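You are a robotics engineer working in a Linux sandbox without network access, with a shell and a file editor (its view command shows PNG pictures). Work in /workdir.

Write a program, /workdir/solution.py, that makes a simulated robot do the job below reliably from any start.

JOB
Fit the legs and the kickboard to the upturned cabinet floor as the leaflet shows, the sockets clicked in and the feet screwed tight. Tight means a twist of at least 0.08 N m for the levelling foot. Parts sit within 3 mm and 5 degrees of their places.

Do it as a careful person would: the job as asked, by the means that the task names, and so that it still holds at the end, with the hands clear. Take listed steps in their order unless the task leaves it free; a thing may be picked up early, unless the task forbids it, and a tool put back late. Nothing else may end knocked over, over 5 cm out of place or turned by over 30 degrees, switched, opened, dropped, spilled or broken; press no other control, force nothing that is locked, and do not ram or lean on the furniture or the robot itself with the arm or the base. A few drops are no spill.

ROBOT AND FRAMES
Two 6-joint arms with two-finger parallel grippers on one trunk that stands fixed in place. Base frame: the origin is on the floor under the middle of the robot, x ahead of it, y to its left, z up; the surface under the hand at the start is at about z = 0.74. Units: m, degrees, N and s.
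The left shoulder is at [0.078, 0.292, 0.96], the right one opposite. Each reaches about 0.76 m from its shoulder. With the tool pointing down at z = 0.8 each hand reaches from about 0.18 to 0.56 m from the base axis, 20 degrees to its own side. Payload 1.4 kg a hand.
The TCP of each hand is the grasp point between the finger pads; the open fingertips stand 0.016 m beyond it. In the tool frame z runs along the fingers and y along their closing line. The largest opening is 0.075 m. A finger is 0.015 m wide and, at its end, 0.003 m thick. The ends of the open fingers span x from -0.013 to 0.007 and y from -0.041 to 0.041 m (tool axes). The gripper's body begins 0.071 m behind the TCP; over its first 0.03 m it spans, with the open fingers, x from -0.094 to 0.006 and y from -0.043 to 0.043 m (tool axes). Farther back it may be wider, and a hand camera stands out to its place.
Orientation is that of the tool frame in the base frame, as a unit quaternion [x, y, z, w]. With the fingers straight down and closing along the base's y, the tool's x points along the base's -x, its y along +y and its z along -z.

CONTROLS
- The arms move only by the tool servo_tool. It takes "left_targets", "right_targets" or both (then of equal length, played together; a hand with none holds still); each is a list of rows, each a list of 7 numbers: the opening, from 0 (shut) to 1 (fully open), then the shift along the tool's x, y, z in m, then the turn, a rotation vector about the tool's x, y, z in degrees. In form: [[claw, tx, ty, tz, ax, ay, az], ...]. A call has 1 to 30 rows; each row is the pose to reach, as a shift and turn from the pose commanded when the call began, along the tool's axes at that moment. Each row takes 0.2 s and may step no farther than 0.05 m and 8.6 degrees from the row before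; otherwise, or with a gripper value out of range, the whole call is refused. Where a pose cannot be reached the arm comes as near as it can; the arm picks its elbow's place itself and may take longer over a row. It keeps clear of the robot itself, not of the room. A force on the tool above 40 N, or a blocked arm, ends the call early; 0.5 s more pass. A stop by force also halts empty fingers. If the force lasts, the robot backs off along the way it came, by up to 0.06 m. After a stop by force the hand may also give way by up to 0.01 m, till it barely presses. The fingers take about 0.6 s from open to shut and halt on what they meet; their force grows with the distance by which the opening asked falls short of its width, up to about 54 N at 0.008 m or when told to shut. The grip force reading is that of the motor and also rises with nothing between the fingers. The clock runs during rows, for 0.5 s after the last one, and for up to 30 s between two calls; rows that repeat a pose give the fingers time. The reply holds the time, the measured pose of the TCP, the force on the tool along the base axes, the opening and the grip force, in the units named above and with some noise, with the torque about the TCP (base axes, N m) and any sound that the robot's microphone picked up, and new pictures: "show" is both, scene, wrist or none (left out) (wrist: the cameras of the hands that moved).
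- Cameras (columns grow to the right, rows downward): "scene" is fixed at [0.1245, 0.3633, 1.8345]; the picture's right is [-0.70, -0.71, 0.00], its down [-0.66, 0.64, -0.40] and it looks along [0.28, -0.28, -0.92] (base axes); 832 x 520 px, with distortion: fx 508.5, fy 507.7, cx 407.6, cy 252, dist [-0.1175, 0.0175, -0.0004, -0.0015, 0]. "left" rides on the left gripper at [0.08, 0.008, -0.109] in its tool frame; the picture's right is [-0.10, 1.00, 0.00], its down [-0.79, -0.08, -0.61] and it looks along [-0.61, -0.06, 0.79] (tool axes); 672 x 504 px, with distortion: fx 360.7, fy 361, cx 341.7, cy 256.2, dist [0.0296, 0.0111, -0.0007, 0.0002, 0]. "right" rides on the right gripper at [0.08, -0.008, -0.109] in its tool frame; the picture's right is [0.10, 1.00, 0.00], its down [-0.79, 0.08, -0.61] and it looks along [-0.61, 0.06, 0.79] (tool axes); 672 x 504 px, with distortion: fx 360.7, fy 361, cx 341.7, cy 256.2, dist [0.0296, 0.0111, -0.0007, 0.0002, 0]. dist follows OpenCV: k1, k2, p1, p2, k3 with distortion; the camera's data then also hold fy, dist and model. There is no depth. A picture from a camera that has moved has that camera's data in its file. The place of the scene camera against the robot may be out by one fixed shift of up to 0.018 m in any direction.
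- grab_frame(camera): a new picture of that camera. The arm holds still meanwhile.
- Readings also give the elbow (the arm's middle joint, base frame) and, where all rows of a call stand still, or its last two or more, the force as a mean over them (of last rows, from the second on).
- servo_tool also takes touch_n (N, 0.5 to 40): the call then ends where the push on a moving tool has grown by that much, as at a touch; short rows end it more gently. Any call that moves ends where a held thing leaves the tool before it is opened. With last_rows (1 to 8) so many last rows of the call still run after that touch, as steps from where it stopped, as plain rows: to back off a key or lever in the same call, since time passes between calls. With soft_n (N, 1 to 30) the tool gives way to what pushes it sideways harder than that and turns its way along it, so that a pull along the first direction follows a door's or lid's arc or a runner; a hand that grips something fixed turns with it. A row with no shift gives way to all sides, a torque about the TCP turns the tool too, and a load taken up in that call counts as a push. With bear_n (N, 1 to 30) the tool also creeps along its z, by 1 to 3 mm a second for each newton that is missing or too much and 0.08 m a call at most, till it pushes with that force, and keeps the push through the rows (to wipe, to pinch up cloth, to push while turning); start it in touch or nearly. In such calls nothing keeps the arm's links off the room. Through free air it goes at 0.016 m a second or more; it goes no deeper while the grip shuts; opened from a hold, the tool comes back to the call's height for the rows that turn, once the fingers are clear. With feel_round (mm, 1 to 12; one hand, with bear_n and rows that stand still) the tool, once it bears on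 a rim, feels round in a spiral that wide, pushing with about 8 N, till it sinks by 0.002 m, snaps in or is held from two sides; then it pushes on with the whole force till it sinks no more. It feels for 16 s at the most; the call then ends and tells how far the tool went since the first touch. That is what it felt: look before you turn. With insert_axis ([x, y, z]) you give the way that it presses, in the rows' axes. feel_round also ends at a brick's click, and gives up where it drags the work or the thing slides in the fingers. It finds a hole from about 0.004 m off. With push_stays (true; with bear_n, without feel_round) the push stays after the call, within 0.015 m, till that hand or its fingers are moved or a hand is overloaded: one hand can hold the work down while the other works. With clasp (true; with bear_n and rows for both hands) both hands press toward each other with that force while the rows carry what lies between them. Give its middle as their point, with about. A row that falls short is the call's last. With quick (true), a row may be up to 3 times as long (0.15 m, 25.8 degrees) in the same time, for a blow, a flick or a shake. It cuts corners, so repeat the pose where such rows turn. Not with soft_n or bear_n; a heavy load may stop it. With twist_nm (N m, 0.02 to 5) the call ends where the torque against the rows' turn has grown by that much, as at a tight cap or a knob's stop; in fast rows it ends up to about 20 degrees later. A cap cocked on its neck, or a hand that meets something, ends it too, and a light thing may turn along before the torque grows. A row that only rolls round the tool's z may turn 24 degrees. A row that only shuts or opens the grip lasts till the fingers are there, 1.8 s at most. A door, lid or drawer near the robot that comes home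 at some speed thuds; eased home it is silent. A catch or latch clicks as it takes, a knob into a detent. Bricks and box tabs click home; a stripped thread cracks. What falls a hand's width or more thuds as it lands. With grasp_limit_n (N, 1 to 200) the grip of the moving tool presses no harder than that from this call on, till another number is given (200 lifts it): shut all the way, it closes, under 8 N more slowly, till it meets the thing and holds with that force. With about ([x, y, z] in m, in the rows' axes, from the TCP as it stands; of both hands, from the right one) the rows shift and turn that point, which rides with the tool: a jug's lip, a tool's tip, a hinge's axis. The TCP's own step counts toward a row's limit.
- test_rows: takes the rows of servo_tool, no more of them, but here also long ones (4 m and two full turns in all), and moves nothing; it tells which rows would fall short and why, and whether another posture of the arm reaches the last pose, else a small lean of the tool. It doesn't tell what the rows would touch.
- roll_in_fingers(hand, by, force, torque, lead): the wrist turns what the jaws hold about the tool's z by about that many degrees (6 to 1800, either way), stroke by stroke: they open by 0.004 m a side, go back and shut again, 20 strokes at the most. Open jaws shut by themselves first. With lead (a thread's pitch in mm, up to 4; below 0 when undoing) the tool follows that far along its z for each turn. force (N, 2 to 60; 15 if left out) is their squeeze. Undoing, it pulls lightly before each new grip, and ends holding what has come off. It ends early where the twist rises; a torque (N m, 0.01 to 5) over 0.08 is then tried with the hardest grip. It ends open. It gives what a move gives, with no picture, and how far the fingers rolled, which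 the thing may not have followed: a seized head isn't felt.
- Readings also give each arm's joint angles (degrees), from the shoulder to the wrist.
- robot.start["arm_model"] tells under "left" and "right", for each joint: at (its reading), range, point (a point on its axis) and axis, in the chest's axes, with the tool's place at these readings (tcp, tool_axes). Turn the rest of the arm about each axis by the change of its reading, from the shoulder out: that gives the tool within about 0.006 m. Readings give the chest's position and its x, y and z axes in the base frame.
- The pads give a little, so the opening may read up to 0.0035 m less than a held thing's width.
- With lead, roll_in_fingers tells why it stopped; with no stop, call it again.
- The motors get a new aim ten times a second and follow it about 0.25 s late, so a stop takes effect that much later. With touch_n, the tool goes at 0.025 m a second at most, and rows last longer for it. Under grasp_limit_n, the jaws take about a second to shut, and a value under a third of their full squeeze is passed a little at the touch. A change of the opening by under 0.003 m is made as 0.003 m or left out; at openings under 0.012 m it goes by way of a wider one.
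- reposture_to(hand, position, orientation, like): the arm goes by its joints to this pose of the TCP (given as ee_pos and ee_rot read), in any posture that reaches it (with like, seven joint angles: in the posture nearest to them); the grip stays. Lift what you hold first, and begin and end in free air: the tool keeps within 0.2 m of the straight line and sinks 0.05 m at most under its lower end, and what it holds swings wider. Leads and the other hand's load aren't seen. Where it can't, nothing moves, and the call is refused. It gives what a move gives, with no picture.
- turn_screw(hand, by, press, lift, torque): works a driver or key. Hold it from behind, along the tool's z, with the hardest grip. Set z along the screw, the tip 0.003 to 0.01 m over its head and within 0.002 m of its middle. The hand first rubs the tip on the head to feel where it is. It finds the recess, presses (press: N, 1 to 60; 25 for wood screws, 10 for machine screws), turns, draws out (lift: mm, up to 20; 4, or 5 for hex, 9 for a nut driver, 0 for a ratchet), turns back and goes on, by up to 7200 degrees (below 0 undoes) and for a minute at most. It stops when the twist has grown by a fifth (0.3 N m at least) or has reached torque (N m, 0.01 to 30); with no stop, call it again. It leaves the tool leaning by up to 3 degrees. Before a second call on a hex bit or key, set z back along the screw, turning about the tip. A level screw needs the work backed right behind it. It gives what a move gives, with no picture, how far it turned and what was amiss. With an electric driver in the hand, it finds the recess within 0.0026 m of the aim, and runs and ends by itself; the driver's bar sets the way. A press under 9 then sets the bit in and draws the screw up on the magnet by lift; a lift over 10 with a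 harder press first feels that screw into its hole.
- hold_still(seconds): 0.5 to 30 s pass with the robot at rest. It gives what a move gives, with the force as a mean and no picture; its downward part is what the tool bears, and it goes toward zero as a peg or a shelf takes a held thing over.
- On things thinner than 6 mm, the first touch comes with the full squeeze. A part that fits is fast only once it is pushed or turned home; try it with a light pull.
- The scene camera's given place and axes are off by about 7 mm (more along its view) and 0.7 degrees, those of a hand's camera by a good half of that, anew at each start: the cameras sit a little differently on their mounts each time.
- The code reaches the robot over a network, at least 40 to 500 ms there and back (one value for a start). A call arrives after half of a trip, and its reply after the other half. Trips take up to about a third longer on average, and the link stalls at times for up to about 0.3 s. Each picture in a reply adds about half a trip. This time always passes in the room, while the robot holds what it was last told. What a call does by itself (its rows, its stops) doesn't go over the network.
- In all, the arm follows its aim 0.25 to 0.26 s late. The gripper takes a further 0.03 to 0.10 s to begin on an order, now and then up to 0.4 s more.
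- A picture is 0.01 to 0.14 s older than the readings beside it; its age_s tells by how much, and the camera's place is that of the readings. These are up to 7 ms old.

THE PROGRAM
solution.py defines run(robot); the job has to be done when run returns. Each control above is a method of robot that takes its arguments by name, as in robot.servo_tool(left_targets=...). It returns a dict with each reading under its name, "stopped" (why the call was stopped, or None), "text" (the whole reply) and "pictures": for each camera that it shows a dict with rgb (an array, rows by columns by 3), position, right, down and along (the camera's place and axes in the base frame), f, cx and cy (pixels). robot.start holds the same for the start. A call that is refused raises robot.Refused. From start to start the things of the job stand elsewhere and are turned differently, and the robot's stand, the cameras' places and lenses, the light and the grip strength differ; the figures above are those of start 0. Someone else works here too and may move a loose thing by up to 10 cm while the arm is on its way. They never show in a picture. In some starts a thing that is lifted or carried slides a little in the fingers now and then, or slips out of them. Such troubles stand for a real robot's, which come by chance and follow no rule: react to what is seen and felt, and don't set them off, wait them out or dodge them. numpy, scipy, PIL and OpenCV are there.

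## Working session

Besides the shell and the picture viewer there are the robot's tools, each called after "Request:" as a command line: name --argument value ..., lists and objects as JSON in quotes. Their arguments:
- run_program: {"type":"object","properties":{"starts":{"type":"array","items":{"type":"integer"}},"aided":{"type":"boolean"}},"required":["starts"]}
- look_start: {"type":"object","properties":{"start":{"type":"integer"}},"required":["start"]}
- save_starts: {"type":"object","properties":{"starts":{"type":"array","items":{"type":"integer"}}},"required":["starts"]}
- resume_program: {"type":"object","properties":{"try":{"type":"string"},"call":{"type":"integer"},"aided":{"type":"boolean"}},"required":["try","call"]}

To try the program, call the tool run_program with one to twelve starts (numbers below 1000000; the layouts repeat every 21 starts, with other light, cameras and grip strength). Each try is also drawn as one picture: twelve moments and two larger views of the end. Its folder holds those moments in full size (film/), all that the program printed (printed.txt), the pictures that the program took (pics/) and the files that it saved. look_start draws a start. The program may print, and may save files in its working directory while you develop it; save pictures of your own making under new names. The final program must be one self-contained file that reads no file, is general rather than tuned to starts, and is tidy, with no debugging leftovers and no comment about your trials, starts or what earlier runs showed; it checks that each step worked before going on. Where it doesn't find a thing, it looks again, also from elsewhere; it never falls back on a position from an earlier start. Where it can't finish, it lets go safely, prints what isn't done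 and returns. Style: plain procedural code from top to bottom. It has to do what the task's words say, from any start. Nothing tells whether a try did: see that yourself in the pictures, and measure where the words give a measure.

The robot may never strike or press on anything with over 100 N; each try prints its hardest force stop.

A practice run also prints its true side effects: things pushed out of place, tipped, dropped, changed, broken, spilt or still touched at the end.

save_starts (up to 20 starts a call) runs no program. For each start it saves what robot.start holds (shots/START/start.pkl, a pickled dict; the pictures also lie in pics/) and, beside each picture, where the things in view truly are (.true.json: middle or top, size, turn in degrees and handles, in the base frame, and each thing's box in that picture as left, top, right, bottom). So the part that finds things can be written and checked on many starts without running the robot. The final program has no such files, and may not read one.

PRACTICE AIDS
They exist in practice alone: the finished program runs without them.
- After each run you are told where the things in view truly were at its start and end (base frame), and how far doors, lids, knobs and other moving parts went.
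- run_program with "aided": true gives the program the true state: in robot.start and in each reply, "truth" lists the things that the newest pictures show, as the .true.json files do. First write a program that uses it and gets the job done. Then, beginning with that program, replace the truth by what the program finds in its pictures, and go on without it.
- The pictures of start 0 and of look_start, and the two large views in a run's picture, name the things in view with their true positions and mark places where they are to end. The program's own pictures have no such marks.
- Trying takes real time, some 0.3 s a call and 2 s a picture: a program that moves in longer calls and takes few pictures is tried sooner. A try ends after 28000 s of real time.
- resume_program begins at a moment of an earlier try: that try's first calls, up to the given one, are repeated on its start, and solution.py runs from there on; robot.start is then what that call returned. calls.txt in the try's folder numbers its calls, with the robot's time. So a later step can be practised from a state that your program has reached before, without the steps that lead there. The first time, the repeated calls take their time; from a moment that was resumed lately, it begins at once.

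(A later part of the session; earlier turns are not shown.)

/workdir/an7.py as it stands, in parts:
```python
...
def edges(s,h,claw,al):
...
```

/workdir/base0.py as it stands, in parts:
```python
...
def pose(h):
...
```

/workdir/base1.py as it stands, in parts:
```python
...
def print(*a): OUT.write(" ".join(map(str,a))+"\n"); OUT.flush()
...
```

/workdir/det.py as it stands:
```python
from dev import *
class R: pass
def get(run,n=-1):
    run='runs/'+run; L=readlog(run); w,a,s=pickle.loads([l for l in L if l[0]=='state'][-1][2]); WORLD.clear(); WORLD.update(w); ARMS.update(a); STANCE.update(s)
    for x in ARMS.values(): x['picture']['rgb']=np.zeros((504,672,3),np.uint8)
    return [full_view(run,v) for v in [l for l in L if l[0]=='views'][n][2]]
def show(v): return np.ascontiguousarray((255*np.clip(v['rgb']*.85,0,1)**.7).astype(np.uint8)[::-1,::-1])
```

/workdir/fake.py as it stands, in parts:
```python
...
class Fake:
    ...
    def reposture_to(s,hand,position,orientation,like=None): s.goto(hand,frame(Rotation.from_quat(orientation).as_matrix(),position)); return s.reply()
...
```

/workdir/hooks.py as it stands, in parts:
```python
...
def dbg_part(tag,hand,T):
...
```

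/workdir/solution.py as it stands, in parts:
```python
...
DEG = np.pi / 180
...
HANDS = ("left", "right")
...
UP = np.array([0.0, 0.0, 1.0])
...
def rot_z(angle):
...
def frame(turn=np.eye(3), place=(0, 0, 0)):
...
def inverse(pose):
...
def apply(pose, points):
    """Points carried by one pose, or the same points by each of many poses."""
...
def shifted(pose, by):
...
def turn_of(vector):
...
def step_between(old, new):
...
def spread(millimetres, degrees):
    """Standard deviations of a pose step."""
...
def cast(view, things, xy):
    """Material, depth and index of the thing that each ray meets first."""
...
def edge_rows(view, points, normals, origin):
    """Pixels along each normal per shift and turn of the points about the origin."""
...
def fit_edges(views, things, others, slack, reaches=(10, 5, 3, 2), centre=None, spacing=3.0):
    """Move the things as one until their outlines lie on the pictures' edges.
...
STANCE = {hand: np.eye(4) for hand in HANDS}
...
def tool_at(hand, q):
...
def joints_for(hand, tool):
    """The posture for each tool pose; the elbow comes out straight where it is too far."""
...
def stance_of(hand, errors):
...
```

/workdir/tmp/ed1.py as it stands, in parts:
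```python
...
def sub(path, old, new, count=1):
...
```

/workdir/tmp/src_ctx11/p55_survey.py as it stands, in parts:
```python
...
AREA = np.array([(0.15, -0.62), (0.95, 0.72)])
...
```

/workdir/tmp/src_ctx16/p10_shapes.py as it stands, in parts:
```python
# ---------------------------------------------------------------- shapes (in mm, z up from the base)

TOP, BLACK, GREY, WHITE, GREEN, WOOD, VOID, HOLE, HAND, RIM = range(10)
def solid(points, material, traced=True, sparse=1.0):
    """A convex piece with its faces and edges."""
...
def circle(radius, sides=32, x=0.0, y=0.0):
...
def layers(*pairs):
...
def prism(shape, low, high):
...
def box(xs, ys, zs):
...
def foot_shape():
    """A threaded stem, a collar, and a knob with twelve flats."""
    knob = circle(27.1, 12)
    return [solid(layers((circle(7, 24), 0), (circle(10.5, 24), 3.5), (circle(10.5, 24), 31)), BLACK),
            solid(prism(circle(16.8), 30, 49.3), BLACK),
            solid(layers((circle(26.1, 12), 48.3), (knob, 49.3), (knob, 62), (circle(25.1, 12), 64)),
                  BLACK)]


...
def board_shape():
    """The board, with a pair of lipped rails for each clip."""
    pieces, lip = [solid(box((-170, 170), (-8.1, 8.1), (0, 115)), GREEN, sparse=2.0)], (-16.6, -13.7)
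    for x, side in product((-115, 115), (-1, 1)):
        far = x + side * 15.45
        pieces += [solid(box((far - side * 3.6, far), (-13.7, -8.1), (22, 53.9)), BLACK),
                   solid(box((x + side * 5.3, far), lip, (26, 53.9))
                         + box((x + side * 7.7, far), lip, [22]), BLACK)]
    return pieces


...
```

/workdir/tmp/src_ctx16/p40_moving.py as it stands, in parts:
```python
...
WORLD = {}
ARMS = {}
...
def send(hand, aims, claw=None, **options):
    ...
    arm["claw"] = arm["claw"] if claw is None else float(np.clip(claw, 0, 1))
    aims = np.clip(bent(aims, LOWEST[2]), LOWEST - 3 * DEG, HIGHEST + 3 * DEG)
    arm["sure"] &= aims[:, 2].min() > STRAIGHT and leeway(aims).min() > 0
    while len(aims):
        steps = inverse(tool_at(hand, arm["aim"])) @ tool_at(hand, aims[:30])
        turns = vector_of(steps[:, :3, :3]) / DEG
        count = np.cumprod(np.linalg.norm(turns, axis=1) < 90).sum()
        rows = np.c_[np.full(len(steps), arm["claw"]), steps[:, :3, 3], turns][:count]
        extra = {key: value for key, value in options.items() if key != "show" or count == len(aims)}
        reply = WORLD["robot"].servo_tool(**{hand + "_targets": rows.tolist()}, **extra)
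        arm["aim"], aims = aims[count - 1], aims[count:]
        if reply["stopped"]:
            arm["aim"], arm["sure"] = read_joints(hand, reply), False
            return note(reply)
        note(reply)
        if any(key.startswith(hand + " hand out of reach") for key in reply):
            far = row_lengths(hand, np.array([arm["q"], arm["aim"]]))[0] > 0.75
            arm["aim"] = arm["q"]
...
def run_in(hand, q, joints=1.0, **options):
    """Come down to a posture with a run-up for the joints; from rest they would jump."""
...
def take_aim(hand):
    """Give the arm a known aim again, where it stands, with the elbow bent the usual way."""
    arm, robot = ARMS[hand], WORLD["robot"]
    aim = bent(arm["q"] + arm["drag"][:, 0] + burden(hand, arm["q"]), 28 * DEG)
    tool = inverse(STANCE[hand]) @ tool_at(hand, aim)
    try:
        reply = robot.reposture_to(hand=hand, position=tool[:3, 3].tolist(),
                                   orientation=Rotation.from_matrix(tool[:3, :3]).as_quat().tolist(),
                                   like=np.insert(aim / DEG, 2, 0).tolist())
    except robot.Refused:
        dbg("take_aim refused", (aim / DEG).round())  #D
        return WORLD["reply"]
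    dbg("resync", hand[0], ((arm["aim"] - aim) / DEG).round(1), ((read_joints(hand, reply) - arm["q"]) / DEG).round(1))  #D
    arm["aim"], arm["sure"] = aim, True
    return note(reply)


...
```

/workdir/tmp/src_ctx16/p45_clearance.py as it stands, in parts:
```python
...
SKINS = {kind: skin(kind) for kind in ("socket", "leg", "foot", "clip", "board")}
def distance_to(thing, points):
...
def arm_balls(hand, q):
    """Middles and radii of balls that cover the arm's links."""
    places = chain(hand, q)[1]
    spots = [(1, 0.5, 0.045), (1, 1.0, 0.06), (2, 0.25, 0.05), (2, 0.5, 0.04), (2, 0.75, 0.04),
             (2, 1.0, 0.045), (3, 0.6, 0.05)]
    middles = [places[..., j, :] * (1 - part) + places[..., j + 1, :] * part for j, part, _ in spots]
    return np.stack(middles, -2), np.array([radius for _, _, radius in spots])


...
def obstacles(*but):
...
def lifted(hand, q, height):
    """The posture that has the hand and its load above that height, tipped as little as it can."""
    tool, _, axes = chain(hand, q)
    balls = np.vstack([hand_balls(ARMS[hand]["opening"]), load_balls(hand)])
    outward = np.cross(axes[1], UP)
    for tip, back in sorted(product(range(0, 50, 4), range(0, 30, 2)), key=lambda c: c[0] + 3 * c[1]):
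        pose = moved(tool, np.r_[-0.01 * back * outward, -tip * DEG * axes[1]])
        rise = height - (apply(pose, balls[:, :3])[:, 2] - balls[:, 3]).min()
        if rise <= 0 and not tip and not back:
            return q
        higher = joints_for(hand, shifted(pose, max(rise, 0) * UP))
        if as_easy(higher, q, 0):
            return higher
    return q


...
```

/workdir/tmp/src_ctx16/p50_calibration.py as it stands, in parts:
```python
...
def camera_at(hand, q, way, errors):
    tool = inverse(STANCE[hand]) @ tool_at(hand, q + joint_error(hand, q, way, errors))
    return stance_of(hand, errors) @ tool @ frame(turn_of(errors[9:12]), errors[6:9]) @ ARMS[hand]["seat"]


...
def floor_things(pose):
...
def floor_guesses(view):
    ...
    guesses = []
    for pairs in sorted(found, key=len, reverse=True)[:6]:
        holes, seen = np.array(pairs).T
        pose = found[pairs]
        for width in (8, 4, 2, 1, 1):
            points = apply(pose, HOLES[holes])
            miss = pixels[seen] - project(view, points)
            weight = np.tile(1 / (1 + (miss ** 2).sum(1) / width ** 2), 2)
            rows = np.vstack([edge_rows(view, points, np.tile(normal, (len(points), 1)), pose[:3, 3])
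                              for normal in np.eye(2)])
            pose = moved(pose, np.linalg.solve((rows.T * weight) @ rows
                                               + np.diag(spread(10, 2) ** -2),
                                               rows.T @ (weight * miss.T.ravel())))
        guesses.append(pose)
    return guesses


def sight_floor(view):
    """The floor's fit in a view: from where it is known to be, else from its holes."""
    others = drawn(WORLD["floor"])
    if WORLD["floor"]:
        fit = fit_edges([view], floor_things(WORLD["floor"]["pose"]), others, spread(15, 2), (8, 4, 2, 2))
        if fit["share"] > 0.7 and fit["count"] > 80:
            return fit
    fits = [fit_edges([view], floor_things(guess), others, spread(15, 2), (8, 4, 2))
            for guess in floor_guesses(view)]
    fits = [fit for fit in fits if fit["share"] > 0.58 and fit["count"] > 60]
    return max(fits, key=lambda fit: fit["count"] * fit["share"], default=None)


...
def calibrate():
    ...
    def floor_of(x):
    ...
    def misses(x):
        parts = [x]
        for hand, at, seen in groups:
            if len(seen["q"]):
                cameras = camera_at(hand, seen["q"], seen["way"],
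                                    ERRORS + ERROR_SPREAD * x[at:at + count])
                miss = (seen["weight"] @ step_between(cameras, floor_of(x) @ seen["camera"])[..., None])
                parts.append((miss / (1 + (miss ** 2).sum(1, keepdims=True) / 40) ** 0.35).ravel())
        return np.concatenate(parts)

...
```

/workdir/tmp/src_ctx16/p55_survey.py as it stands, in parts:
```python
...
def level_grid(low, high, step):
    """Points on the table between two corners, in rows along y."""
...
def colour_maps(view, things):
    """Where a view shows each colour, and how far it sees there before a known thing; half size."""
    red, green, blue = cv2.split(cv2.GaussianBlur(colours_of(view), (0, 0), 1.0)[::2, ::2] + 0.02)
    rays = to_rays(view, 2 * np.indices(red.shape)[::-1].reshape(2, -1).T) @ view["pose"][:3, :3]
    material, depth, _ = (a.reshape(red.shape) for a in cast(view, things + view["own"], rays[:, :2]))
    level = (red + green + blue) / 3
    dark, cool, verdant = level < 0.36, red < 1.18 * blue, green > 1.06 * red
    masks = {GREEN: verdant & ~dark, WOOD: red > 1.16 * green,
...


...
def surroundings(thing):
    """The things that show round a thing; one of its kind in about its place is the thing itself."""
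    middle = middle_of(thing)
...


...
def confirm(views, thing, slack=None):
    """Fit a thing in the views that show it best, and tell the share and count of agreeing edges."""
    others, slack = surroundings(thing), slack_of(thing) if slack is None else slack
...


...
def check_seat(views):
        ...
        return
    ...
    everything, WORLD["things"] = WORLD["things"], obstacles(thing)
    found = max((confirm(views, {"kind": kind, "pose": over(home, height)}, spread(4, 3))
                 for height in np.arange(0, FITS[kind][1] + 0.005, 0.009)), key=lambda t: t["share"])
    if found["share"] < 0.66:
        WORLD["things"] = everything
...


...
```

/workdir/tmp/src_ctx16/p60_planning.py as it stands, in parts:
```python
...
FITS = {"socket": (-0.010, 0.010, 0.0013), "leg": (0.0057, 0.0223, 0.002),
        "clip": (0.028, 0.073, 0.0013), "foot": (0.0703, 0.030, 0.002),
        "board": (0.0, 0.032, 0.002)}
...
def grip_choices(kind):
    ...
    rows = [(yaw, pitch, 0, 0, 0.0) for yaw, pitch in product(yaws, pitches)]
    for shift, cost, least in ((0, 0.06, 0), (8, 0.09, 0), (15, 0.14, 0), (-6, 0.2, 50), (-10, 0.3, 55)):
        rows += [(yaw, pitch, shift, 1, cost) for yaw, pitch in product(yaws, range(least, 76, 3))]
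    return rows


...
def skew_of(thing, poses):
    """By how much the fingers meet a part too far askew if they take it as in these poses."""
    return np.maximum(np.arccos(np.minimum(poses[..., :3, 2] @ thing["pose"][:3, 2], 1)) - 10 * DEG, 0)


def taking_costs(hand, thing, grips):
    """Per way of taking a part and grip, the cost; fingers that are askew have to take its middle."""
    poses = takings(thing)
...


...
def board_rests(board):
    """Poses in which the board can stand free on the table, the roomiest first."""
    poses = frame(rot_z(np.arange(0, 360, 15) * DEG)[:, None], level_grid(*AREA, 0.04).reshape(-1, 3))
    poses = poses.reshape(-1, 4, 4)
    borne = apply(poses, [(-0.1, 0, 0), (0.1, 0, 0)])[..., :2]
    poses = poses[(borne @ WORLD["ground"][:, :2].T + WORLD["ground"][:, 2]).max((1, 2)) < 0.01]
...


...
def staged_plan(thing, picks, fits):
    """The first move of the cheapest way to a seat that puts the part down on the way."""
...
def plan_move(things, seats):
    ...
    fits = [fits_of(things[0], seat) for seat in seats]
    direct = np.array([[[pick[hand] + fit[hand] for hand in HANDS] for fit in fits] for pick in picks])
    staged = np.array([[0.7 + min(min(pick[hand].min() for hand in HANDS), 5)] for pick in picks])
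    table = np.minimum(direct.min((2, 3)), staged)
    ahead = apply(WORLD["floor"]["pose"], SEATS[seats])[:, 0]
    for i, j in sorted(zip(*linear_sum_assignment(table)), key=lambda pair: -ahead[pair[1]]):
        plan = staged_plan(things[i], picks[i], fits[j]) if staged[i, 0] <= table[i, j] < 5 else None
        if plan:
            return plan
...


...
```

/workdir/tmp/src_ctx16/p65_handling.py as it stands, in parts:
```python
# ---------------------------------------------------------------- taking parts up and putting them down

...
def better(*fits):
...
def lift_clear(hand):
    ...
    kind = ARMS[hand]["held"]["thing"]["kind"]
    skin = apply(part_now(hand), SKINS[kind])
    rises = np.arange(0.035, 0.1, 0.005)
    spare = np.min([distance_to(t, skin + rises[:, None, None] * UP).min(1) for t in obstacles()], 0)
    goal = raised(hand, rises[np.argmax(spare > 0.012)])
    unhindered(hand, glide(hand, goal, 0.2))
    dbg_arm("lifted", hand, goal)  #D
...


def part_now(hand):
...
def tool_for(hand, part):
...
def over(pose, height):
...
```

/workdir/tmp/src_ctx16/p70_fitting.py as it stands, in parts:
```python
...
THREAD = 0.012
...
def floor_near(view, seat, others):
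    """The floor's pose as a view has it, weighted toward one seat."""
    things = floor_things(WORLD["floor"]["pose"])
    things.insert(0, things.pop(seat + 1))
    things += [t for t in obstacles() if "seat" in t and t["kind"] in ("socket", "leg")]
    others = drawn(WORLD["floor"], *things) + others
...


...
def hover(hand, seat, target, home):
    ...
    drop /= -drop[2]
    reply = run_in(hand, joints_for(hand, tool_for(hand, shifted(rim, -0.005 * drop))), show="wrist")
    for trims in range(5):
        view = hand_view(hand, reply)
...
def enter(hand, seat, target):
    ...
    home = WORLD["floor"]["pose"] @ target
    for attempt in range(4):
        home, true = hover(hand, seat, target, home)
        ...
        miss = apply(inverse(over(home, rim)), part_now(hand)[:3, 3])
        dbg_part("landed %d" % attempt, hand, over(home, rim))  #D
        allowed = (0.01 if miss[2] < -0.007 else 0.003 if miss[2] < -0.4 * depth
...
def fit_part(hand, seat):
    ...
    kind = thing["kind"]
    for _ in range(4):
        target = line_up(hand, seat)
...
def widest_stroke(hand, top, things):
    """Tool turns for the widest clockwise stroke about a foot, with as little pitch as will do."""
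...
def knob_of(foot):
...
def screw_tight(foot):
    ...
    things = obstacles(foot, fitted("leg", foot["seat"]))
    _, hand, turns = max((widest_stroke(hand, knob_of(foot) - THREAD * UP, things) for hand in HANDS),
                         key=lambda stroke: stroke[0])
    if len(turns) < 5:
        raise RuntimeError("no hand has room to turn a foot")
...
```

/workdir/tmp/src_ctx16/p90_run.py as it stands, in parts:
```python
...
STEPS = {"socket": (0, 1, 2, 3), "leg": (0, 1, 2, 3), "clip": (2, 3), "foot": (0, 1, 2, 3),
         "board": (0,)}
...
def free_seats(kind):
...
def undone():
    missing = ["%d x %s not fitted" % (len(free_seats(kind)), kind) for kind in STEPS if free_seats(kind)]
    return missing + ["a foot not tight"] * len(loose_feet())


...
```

```bash
cd /workdir/tmp; export OMP_NUM_THREADS=1 OPENBLAS_NUM_THREADS=1
cat > e.py <<'E'
from ed1 import *
S='../src/'
sub(S+'p10_shapes.py','# ---------------------------------------------------------------- shapes (in mm, z up from the base)','# ---------------------------------------------------------------- shapes (mm, z up from the base)')
sub(S+'p10_shapes.py','''    knob = circle(27.1, 12)
    return [solid(layers((circle(7, 24), 0), (circle(10.5, 24), 3.5), (circle(10.5, 24), 31)), BLACK),
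            solid(prism(circle(16.8), 30, 49.3), BLACK),
            solid(layers((circle(26.1, 12), 48.3), (knob, 49.3), (knob, 62), (circle(25.1, 12), 64)),
                  BLACK)]
''','''    stem, flats = circle(10.5, 24), circle(27.1, 12)
    knob = layers((circle(26.1, 12), 48.3), (flats, 49.3), (flats, 62), (circle(25.1, 12), 64))
    return [solid(layers((circle(7, 24), 0), (stem, 3.5), (stem, 31)), BLACK),
            solid(prism(circle(16.8), 30, 49.3), BLACK), solid(knob, BLACK)]
''')
sub(S+'p10_shapes.py','''    pieces, lip = [solid(box((-170, 170), (-8.1, 8.1), (0, 115)), GREEN, sparse=2.0)], (-16.6, -13.7)
''','''    pieces = [solid(box((-170, 170), (-8.1, 8.1), (0, 115)), GREEN, sparse=2.0)]
    lip = (-16.6, -13.7)
''')
sub(S+'p40_moving.py','''        extra = {key: value for key, value in options.items() if key != "show" or count == len(aims)}
''','''        extra = {key: options[key] for key in options if key != "show" or count == len(aims)}
''')
sub(S+'p40_moving.py','''    tool = inverse(STANCE[hand]) @ tool_at(hand, aim)
    try:
        reply = robot.reposture_to(hand=hand, position=tool[:3, 3].tolist(),
                                   orientation=Rotation.from_matrix(tool[:3, :3]).as_quat().tolist(),
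''','''    tool = inverse(STANCE[hand]) @ tool_at(hand, aim)
    turn = Rotation.from_matrix(tool[:3, :3]).as_quat()
    try:
        reply = robot.reposture_to(hand=hand, position=tool[:3, 3].tolist(),
                                   orientation=turn.tolist(),
''')
sub(S+'p45_clearance.py','''    middles = [places[..., j, :] * (1 - part) + places[..., j + 1, :] * part for j, part, _ in spots]
''','''    middles = [places[..., j, :] * (1 - at) + places[..., j + 1, :] * at for j, at, _ in spots]
''')
sub(S+'p45_clearance.py','''    for tip, back in sorted(product(range(0, 50, 4), range(0, 30, 2)), key=lambda c: c[0] + 3 * c[1]):
''','''    choices = product(range(0, 50, 4), range(0, 30, 2))
    for tip, back in sorted(choices, key=lambda choice: choice[0] + 3 * choice[1]):
''')
sub(S+'p50_calibration.py','''    return stance_of(hand, errors) @ tool @ frame(turn_of(errors[9:12]), errors[6:9]) @ ARMS[hand]["seat"]
''','''    seat = frame(turn_of(errors[9:12]), errors[6:9]) @ ARMS[hand]["seat"]
    return stance_of(hand, errors) @ tool @ seat
''')
sub(S+'p50_calibration.py','''            rows = np.vstack([edge_rows(view, points, np.tile(normal, (len(points), 1)), pose[:3, 3])
                              for normal in np.eye(2)])
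''','''            rows = np.vstack([edge_rows(view, points, np.tile(way, (len(points), 1)), pose[:3, 3])
                              for way in np.eye(2)])
''')
sub(S+'p50_calibration.py','''        fit = fit_edges([view], floor_things(WORLD["floor"]["pose"]), others, spread(15, 2), (8, 4, 2, 2))
''','''        things = floor_things(WORLD["floor"]["pose"])
        fit = fit_edges([view], things, others, spread(15, 2), (8, 4, 2, 2))
''')
sub(S+'p50_calibration.py','''                miss = (seen["weight"] @ step_between(cameras, floor_of(x) @ seen["camera"])[..., None])
''','''                steps = step_between(cameras, floor_of(x) @ seen["camera"])
                miss = seen["weight"] @ steps[..., None]
''')
sub(S+'p55_survey.py','''    material, depth, _ = (a.reshape(red.shape) for a in cast(view, things + view["own"], rays[:, :2]))
''','''    met = cast(view, things + view["own"], rays[:, :2])
    material, depth, _ = (values.reshape(red.shape) for values in met)
''')
sub(S+'p55_survey.py','"""The things that show round a thing; one of its kind in about its place is the thing itself."""','"""The things that show round a thing; one of its kind in about its place is the same."""')
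sub(S+'p55_survey.py','"""Fit a thing in the views that show it best, and tell the share and count of agreeing edges."""','"""Fit a thing in the views that show it best, with the share and count of agreeing edges."""')
sub(S+'p55_survey.py','''    found = max((confirm(views, {"kind": kind, "pose": over(home, height)}, spread(4, 3))
                 for height in np.arange(0, FITS[kind][1] + 0.005, 0.009)), key=lambda t: t["share"])
''','''    found = better(*(confirm(views, {"kind": kind, "pose": over(home, height)}, spread(4, 3))
                     for height in np.arange(0, FITS[kind][1] + 0.005, 0.009)))
''')
sub(S+'p60_planning.py','''    for shift, cost, least in ((0, 0.06, 0), (8, 0.09, 0), (15, 0.14, 0), (-6, 0.2, 50), (-10, 0.3, 55)):
''','''    for shift, cost, least in ((0, 0.06, 0), (8, 0.09, 0), (15, 0.14, 0), (-6, 0.2, 50),
                               (-10, 0.3, 55)):
''')
sub(S+'p60_planning.py','''    return np.maximum(np.arccos(np.minimum(poses[..., :3, 2] @ thing["pose"][:3, 2], 1)) - 10 * DEG, 0)
''','''    angles = np.arccos(np.minimum(poses[..., :3, 2] @ thing["pose"][:3, 2], 1))
    return np.maximum(angles - 10 * DEG, 0)
''')
sub(S+'p60_planning.py','"""Per way of taking a part and grip, the cost; fingers that are askew have to take its middle."""','"""Per way of taking a part and grip, the cost; fingers that are askew must take its middle."""')
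sub(S+'p60_planning.py','''    poses = frame(rot_z(np.arange(0, 360, 15) * DEG)[:, None], level_grid(*AREA, 0.04).reshape(-1, 3))
    poses = poses.reshape(-1, 4, 4)
''','''    places = level_grid(*AREA, 0.04).reshape(-1, 3)
    poses = frame(rot_z(np.arange(0, 360, 15) * DEG)[:, None], places).reshape(-1, 4, 4)
''')
sub(S+'p60_planning.py','''    direct = np.array([[[pick[hand] + fit[hand] for hand in HANDS] for fit in fits] for pick in picks])
''','''    direct = np.array([[[pick[hand] + fit[hand] for hand in HANDS] for fit in fits]
                       for pick in picks])
''')
sub(S+'p60_planning.py','''        plan = staged_plan(things[i], picks[i], fits[j]) if staged[i, 0] <= table[i, j] < 5 else None
''','''        plan = staged[i, 0] <= table[i, j] < 5 and staged_plan(things[i], picks[i], fits[j])
''')
sub(S+'p65_handling.py','# ---------------------------------------------------------------- taking parts up and putting them down','# ---------------------------------------------------------------- taking up and putting down')
sub(S+'p65_handling.py','''    skin = apply(part_now(hand), SKINS[kind])
    rises = np.arange(0.035, 0.1, 0.005)
    spare = np.min([distance_to(t, skin + rises[:, None, None] * UP).min(1) for t in obstacles()], 0)
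''','''    rises = np.arange(0.035, 0.1, 0.005)
    points = apply(over(part_now(hand), rises), SKINS[kind])
    spare = np.min([distance_to(t, points).min(1) for t in obstacles()], 0)
''')
sub(S+'p70_fitting.py','''    reply = run_in(hand, joints_for(hand, tool_for(hand, shifted(rim, -0.005 * drop))), show="wrist")
''','''    waiting = tool_for(hand, shifted(rim, -0.005 * drop))
    reply = run_in(hand, joints_for(hand, waiting), show="wrist")
''')
sub(S+'p70_fitting.py','''    _, hand, turns = max((widest_stroke(hand, knob_of(foot) - THREAD * UP, things) for hand in HANDS),
                         key=lambda stroke: stroke[0])
''','''    strokes = [widest_stroke(hand, knob_of(foot) - THREAD * UP, things) for hand in HANDS]
    _, hand, turns = max(strokes, key=lambda stroke: stroke[0])
''')
sub(S+'p90_run.py','''    missing = ["%d x %s not fitted" % (len(free_seats(kind)), kind) for kind in STEPS if free_seats(kind)]
''','''    missing = ["%d x %s not fitted" % (len(free_seats(kind)), kind)
               for kind in STEPS if free_seats(kind)]
''')
E
python3 e.py; cd ..; grep -n '.\{101,\}' src/*.py | grep -v '#D$'; python3 build.py release; python3 - <<'E'
import ast,re,builtins
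src=open('/workdir/solution.py').read(); t=ast.parse(src)
defs=[n.name for n in t.body if isinstance(n,ast.FunctionDef)]+[x.id for n in t.body if isinstance(n,ast.Assign) for tg in n.targets for x in ast.walk(tg) if isinstance(x,ast.Name)]
loads={}
for n in ast.walk(t):
    if isinstance(n,ast.Name) and isinstance(n.ctx,ast.Load): loads[n.id]=loads.get(n.id,0)+1
print('unused',[d for d in defs if d not in loads])
print('dups',[d for d in set(defs) if defs.count(d)>1])
imports=[a.asname or a.name for n in t.body if isinstance(n,(ast.Import,ast.ImportFrom)) for a in n.names]
print('unused imports',[i for i in imports if i not in loads])
for f in t.body:
    if isinstance(f,ast.FunctionDef):
        st={n.id for n in ast.walk(f) if isinstance(n,ast.Name) and isinstance(n.ctx,ast.Store)}|{a.arg for n in ast.walk(f) if isinstance(n,ast.arguments) for a in n.args+n.kwonlyargs+([n.vararg] if n.vararg else [])+([n.kwarg] if n.kwarg else [])}|{n.name for n in ast.walk(f) if isinstance(n,(ast.FunctionDef,ast.ExceptHandler)) and n is not f and n.name}
        ld={n.id for n in ast.walk(f) if isinstance(n,ast.Name) and isinstance(n.ctx,ast.Load)}
        u=[x for x in st-ld if x!='_']; und=[x for x in ld-st if x not in defs and x not in imports and not hasattr(builtins,x)]
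        if u or und: print(f.name,'unused',u,'undefined',und)
E
```

```text
2815 lines
unused ['run']
dups []
unused imports []
match unused ['score'] undefined []
enter unused ['attempt'] undefined []
```

```bash
cd /workdir/tmp; export OMP_NUM_THREADS=1 OPENBLAS_NUM_THREADS=1
cat > e.py <<'E'
from ed1 import *
S='../src/'
sub(S+'p70_fitting.py','for attempt in range(4):','for _ in range(4):')
sub(S+'p70_fitting.py','dbg_part("landed %d" % attempt,','dbg_part("landed %d" % _,')
E
python3 e.py; cat d4.py; cd ..; python3 build.py dev
```

```text
import sys,time; sys.path.insert(0,'/workdir')
from det import *
import dev, fake, glob
dev.dbg=lambda *a: print('  ',*[round(float(x),2) if isinstance(x,(float,np.floating)) else x for x in a]) if '-v' in sys.argv else None
for s in [int(a) for a in sys.argv[1:] if a!='-v']:
    V=get(glob.glob("runs/02[89]_start%d"%s)[0][5:]); WORLD["things"]=[WORLD["floor"]]; WORLD["plan"]={}; t=time.time(); find_things(V); th=fake.things_of(s)
    G=WORLD['floor']['pose']@inverse([t for t in th if t['kind']=='floor'][0]['pose']); out=[]
    for x in th:
        c=things_of(x['kind']); P=G@x['pose']
        if x['kind']=='floor': continue
        m=min(c,key=lambda y:np.linalg.norm(y['pose'][:2,3]-P[:2,3]),default=None)
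        if m is None: out.append(x['kind']+' NONE'); continue
        d=step_between(P,m['pose']); dy=wrap(yaw_of(m['pose'])-yaw_of(P),2*np.pi/LIMITS[x["kind"]][0])/DEG
        if np.hypot(*d[:2])>.004 or abs(d[2])>.003 or tilt_of(m['pose'])>3*DEG or (abs(dy)>5 and x['kind']!='foot'): out.append('%s %s y%.0f t%.0f'%(x['kind'],(d[:3]*1000).round(),dy,tilt_of(m['pose'])/DEG))
    print(s,'%.0fs'%(time.time()-t),len(WORLD['things']),out)

    pickle.dump((dict(WORLD,views=[]),{h:dict(a,picture={k:v for k,v in a['picture'].items() if k!='rgb'}) for h,a in ARMS.items()},STANCE),open('tmp/world%d.pkl'%s,'wb'))
2952 lines
```

```bash
cd /workdir; export OMP_NUM_THREADS=1 OPENBLAS_NUM_THREADS=1; sed -e 's/find_things(V)/find_things(V,False)/' -e '/pickle.dump/d' tmp/d4.py > tmp/d5.py; timeout 560 python3 tmp/d5.py 5 8 15 17 18 11 13 3 9 20
```

```text
5 62s 19 ['leg [ 1. -0.  0.] y5 t0', 'leg [ 0. -0.  0.] y-7 t0', 'leg [ 3. -1. -2.] y-7 t0', 'foot [-33.   0.  36.] y-2 t82']
8 44s 19 ['leg [ 0.  2. -1.] y-8 t0', 'foot [-17. -21.  27.] y2 t55']
15 41s 19 ['leg [-1.  1. -0.] y29 t0', 'leg [ 0. -0.  0.] y7 t0', 'foot [-24.  21.  35.] y0 t72']
17 41s 19 ['leg [ 2.  1. -2.] y31 t0', 'foot [-3. -0.  3.] y-1 t0']
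18 43s 19 ['leg [-1.  3. -1.] y-21 t0', 'leg [-4. -0. -0.] y-4 t0', 'leg [-1.  4. -2.] y10 t0', 'leg [-6.  3. -0.] y2 t0', 'socket [-4.  5. -0.] y1 t0']
11 52s 19 ['leg [ 4.  0. -0.] y1 t0', 'clip [-5.  0.  2.] y-1 t0', 'foot [-6. -0.  1.] y-0 t0', 'foot [-6. -1.  1.] y-1 t0', 'socket [5. 0. 0.] y0 t0', 'foot [-4. -2. -0.] y1 t0']
13 43s 19 ['leg [ 7.  1. -1.] y-5 t0', 'socket [4. 1. 2.] y-1 t0', 'foot [-5. -2.  1.] y0 t0', 'foot [-3. -3. -0.] y-2 t0', 'socket [ 4.  1. -1.] y-0 t0', 'socket [4. 2. 0.] y0 t0']
3 45s 19 ['leg [-1.  2.  0.] y13 t0', 'leg [-1.  1.  1.] y-7 t0', 'leg [-0.  1. -0.] y5 t0']
9 39s 19 ['leg [-1. -1.  1.] y-26 t0', 'leg [-3.  2.  1.] y-13 t0']
20 39s 19 ['leg [-2. -1.  0.] y22 t0', 'leg [-7. -0.  2.] y-11 t0']
```

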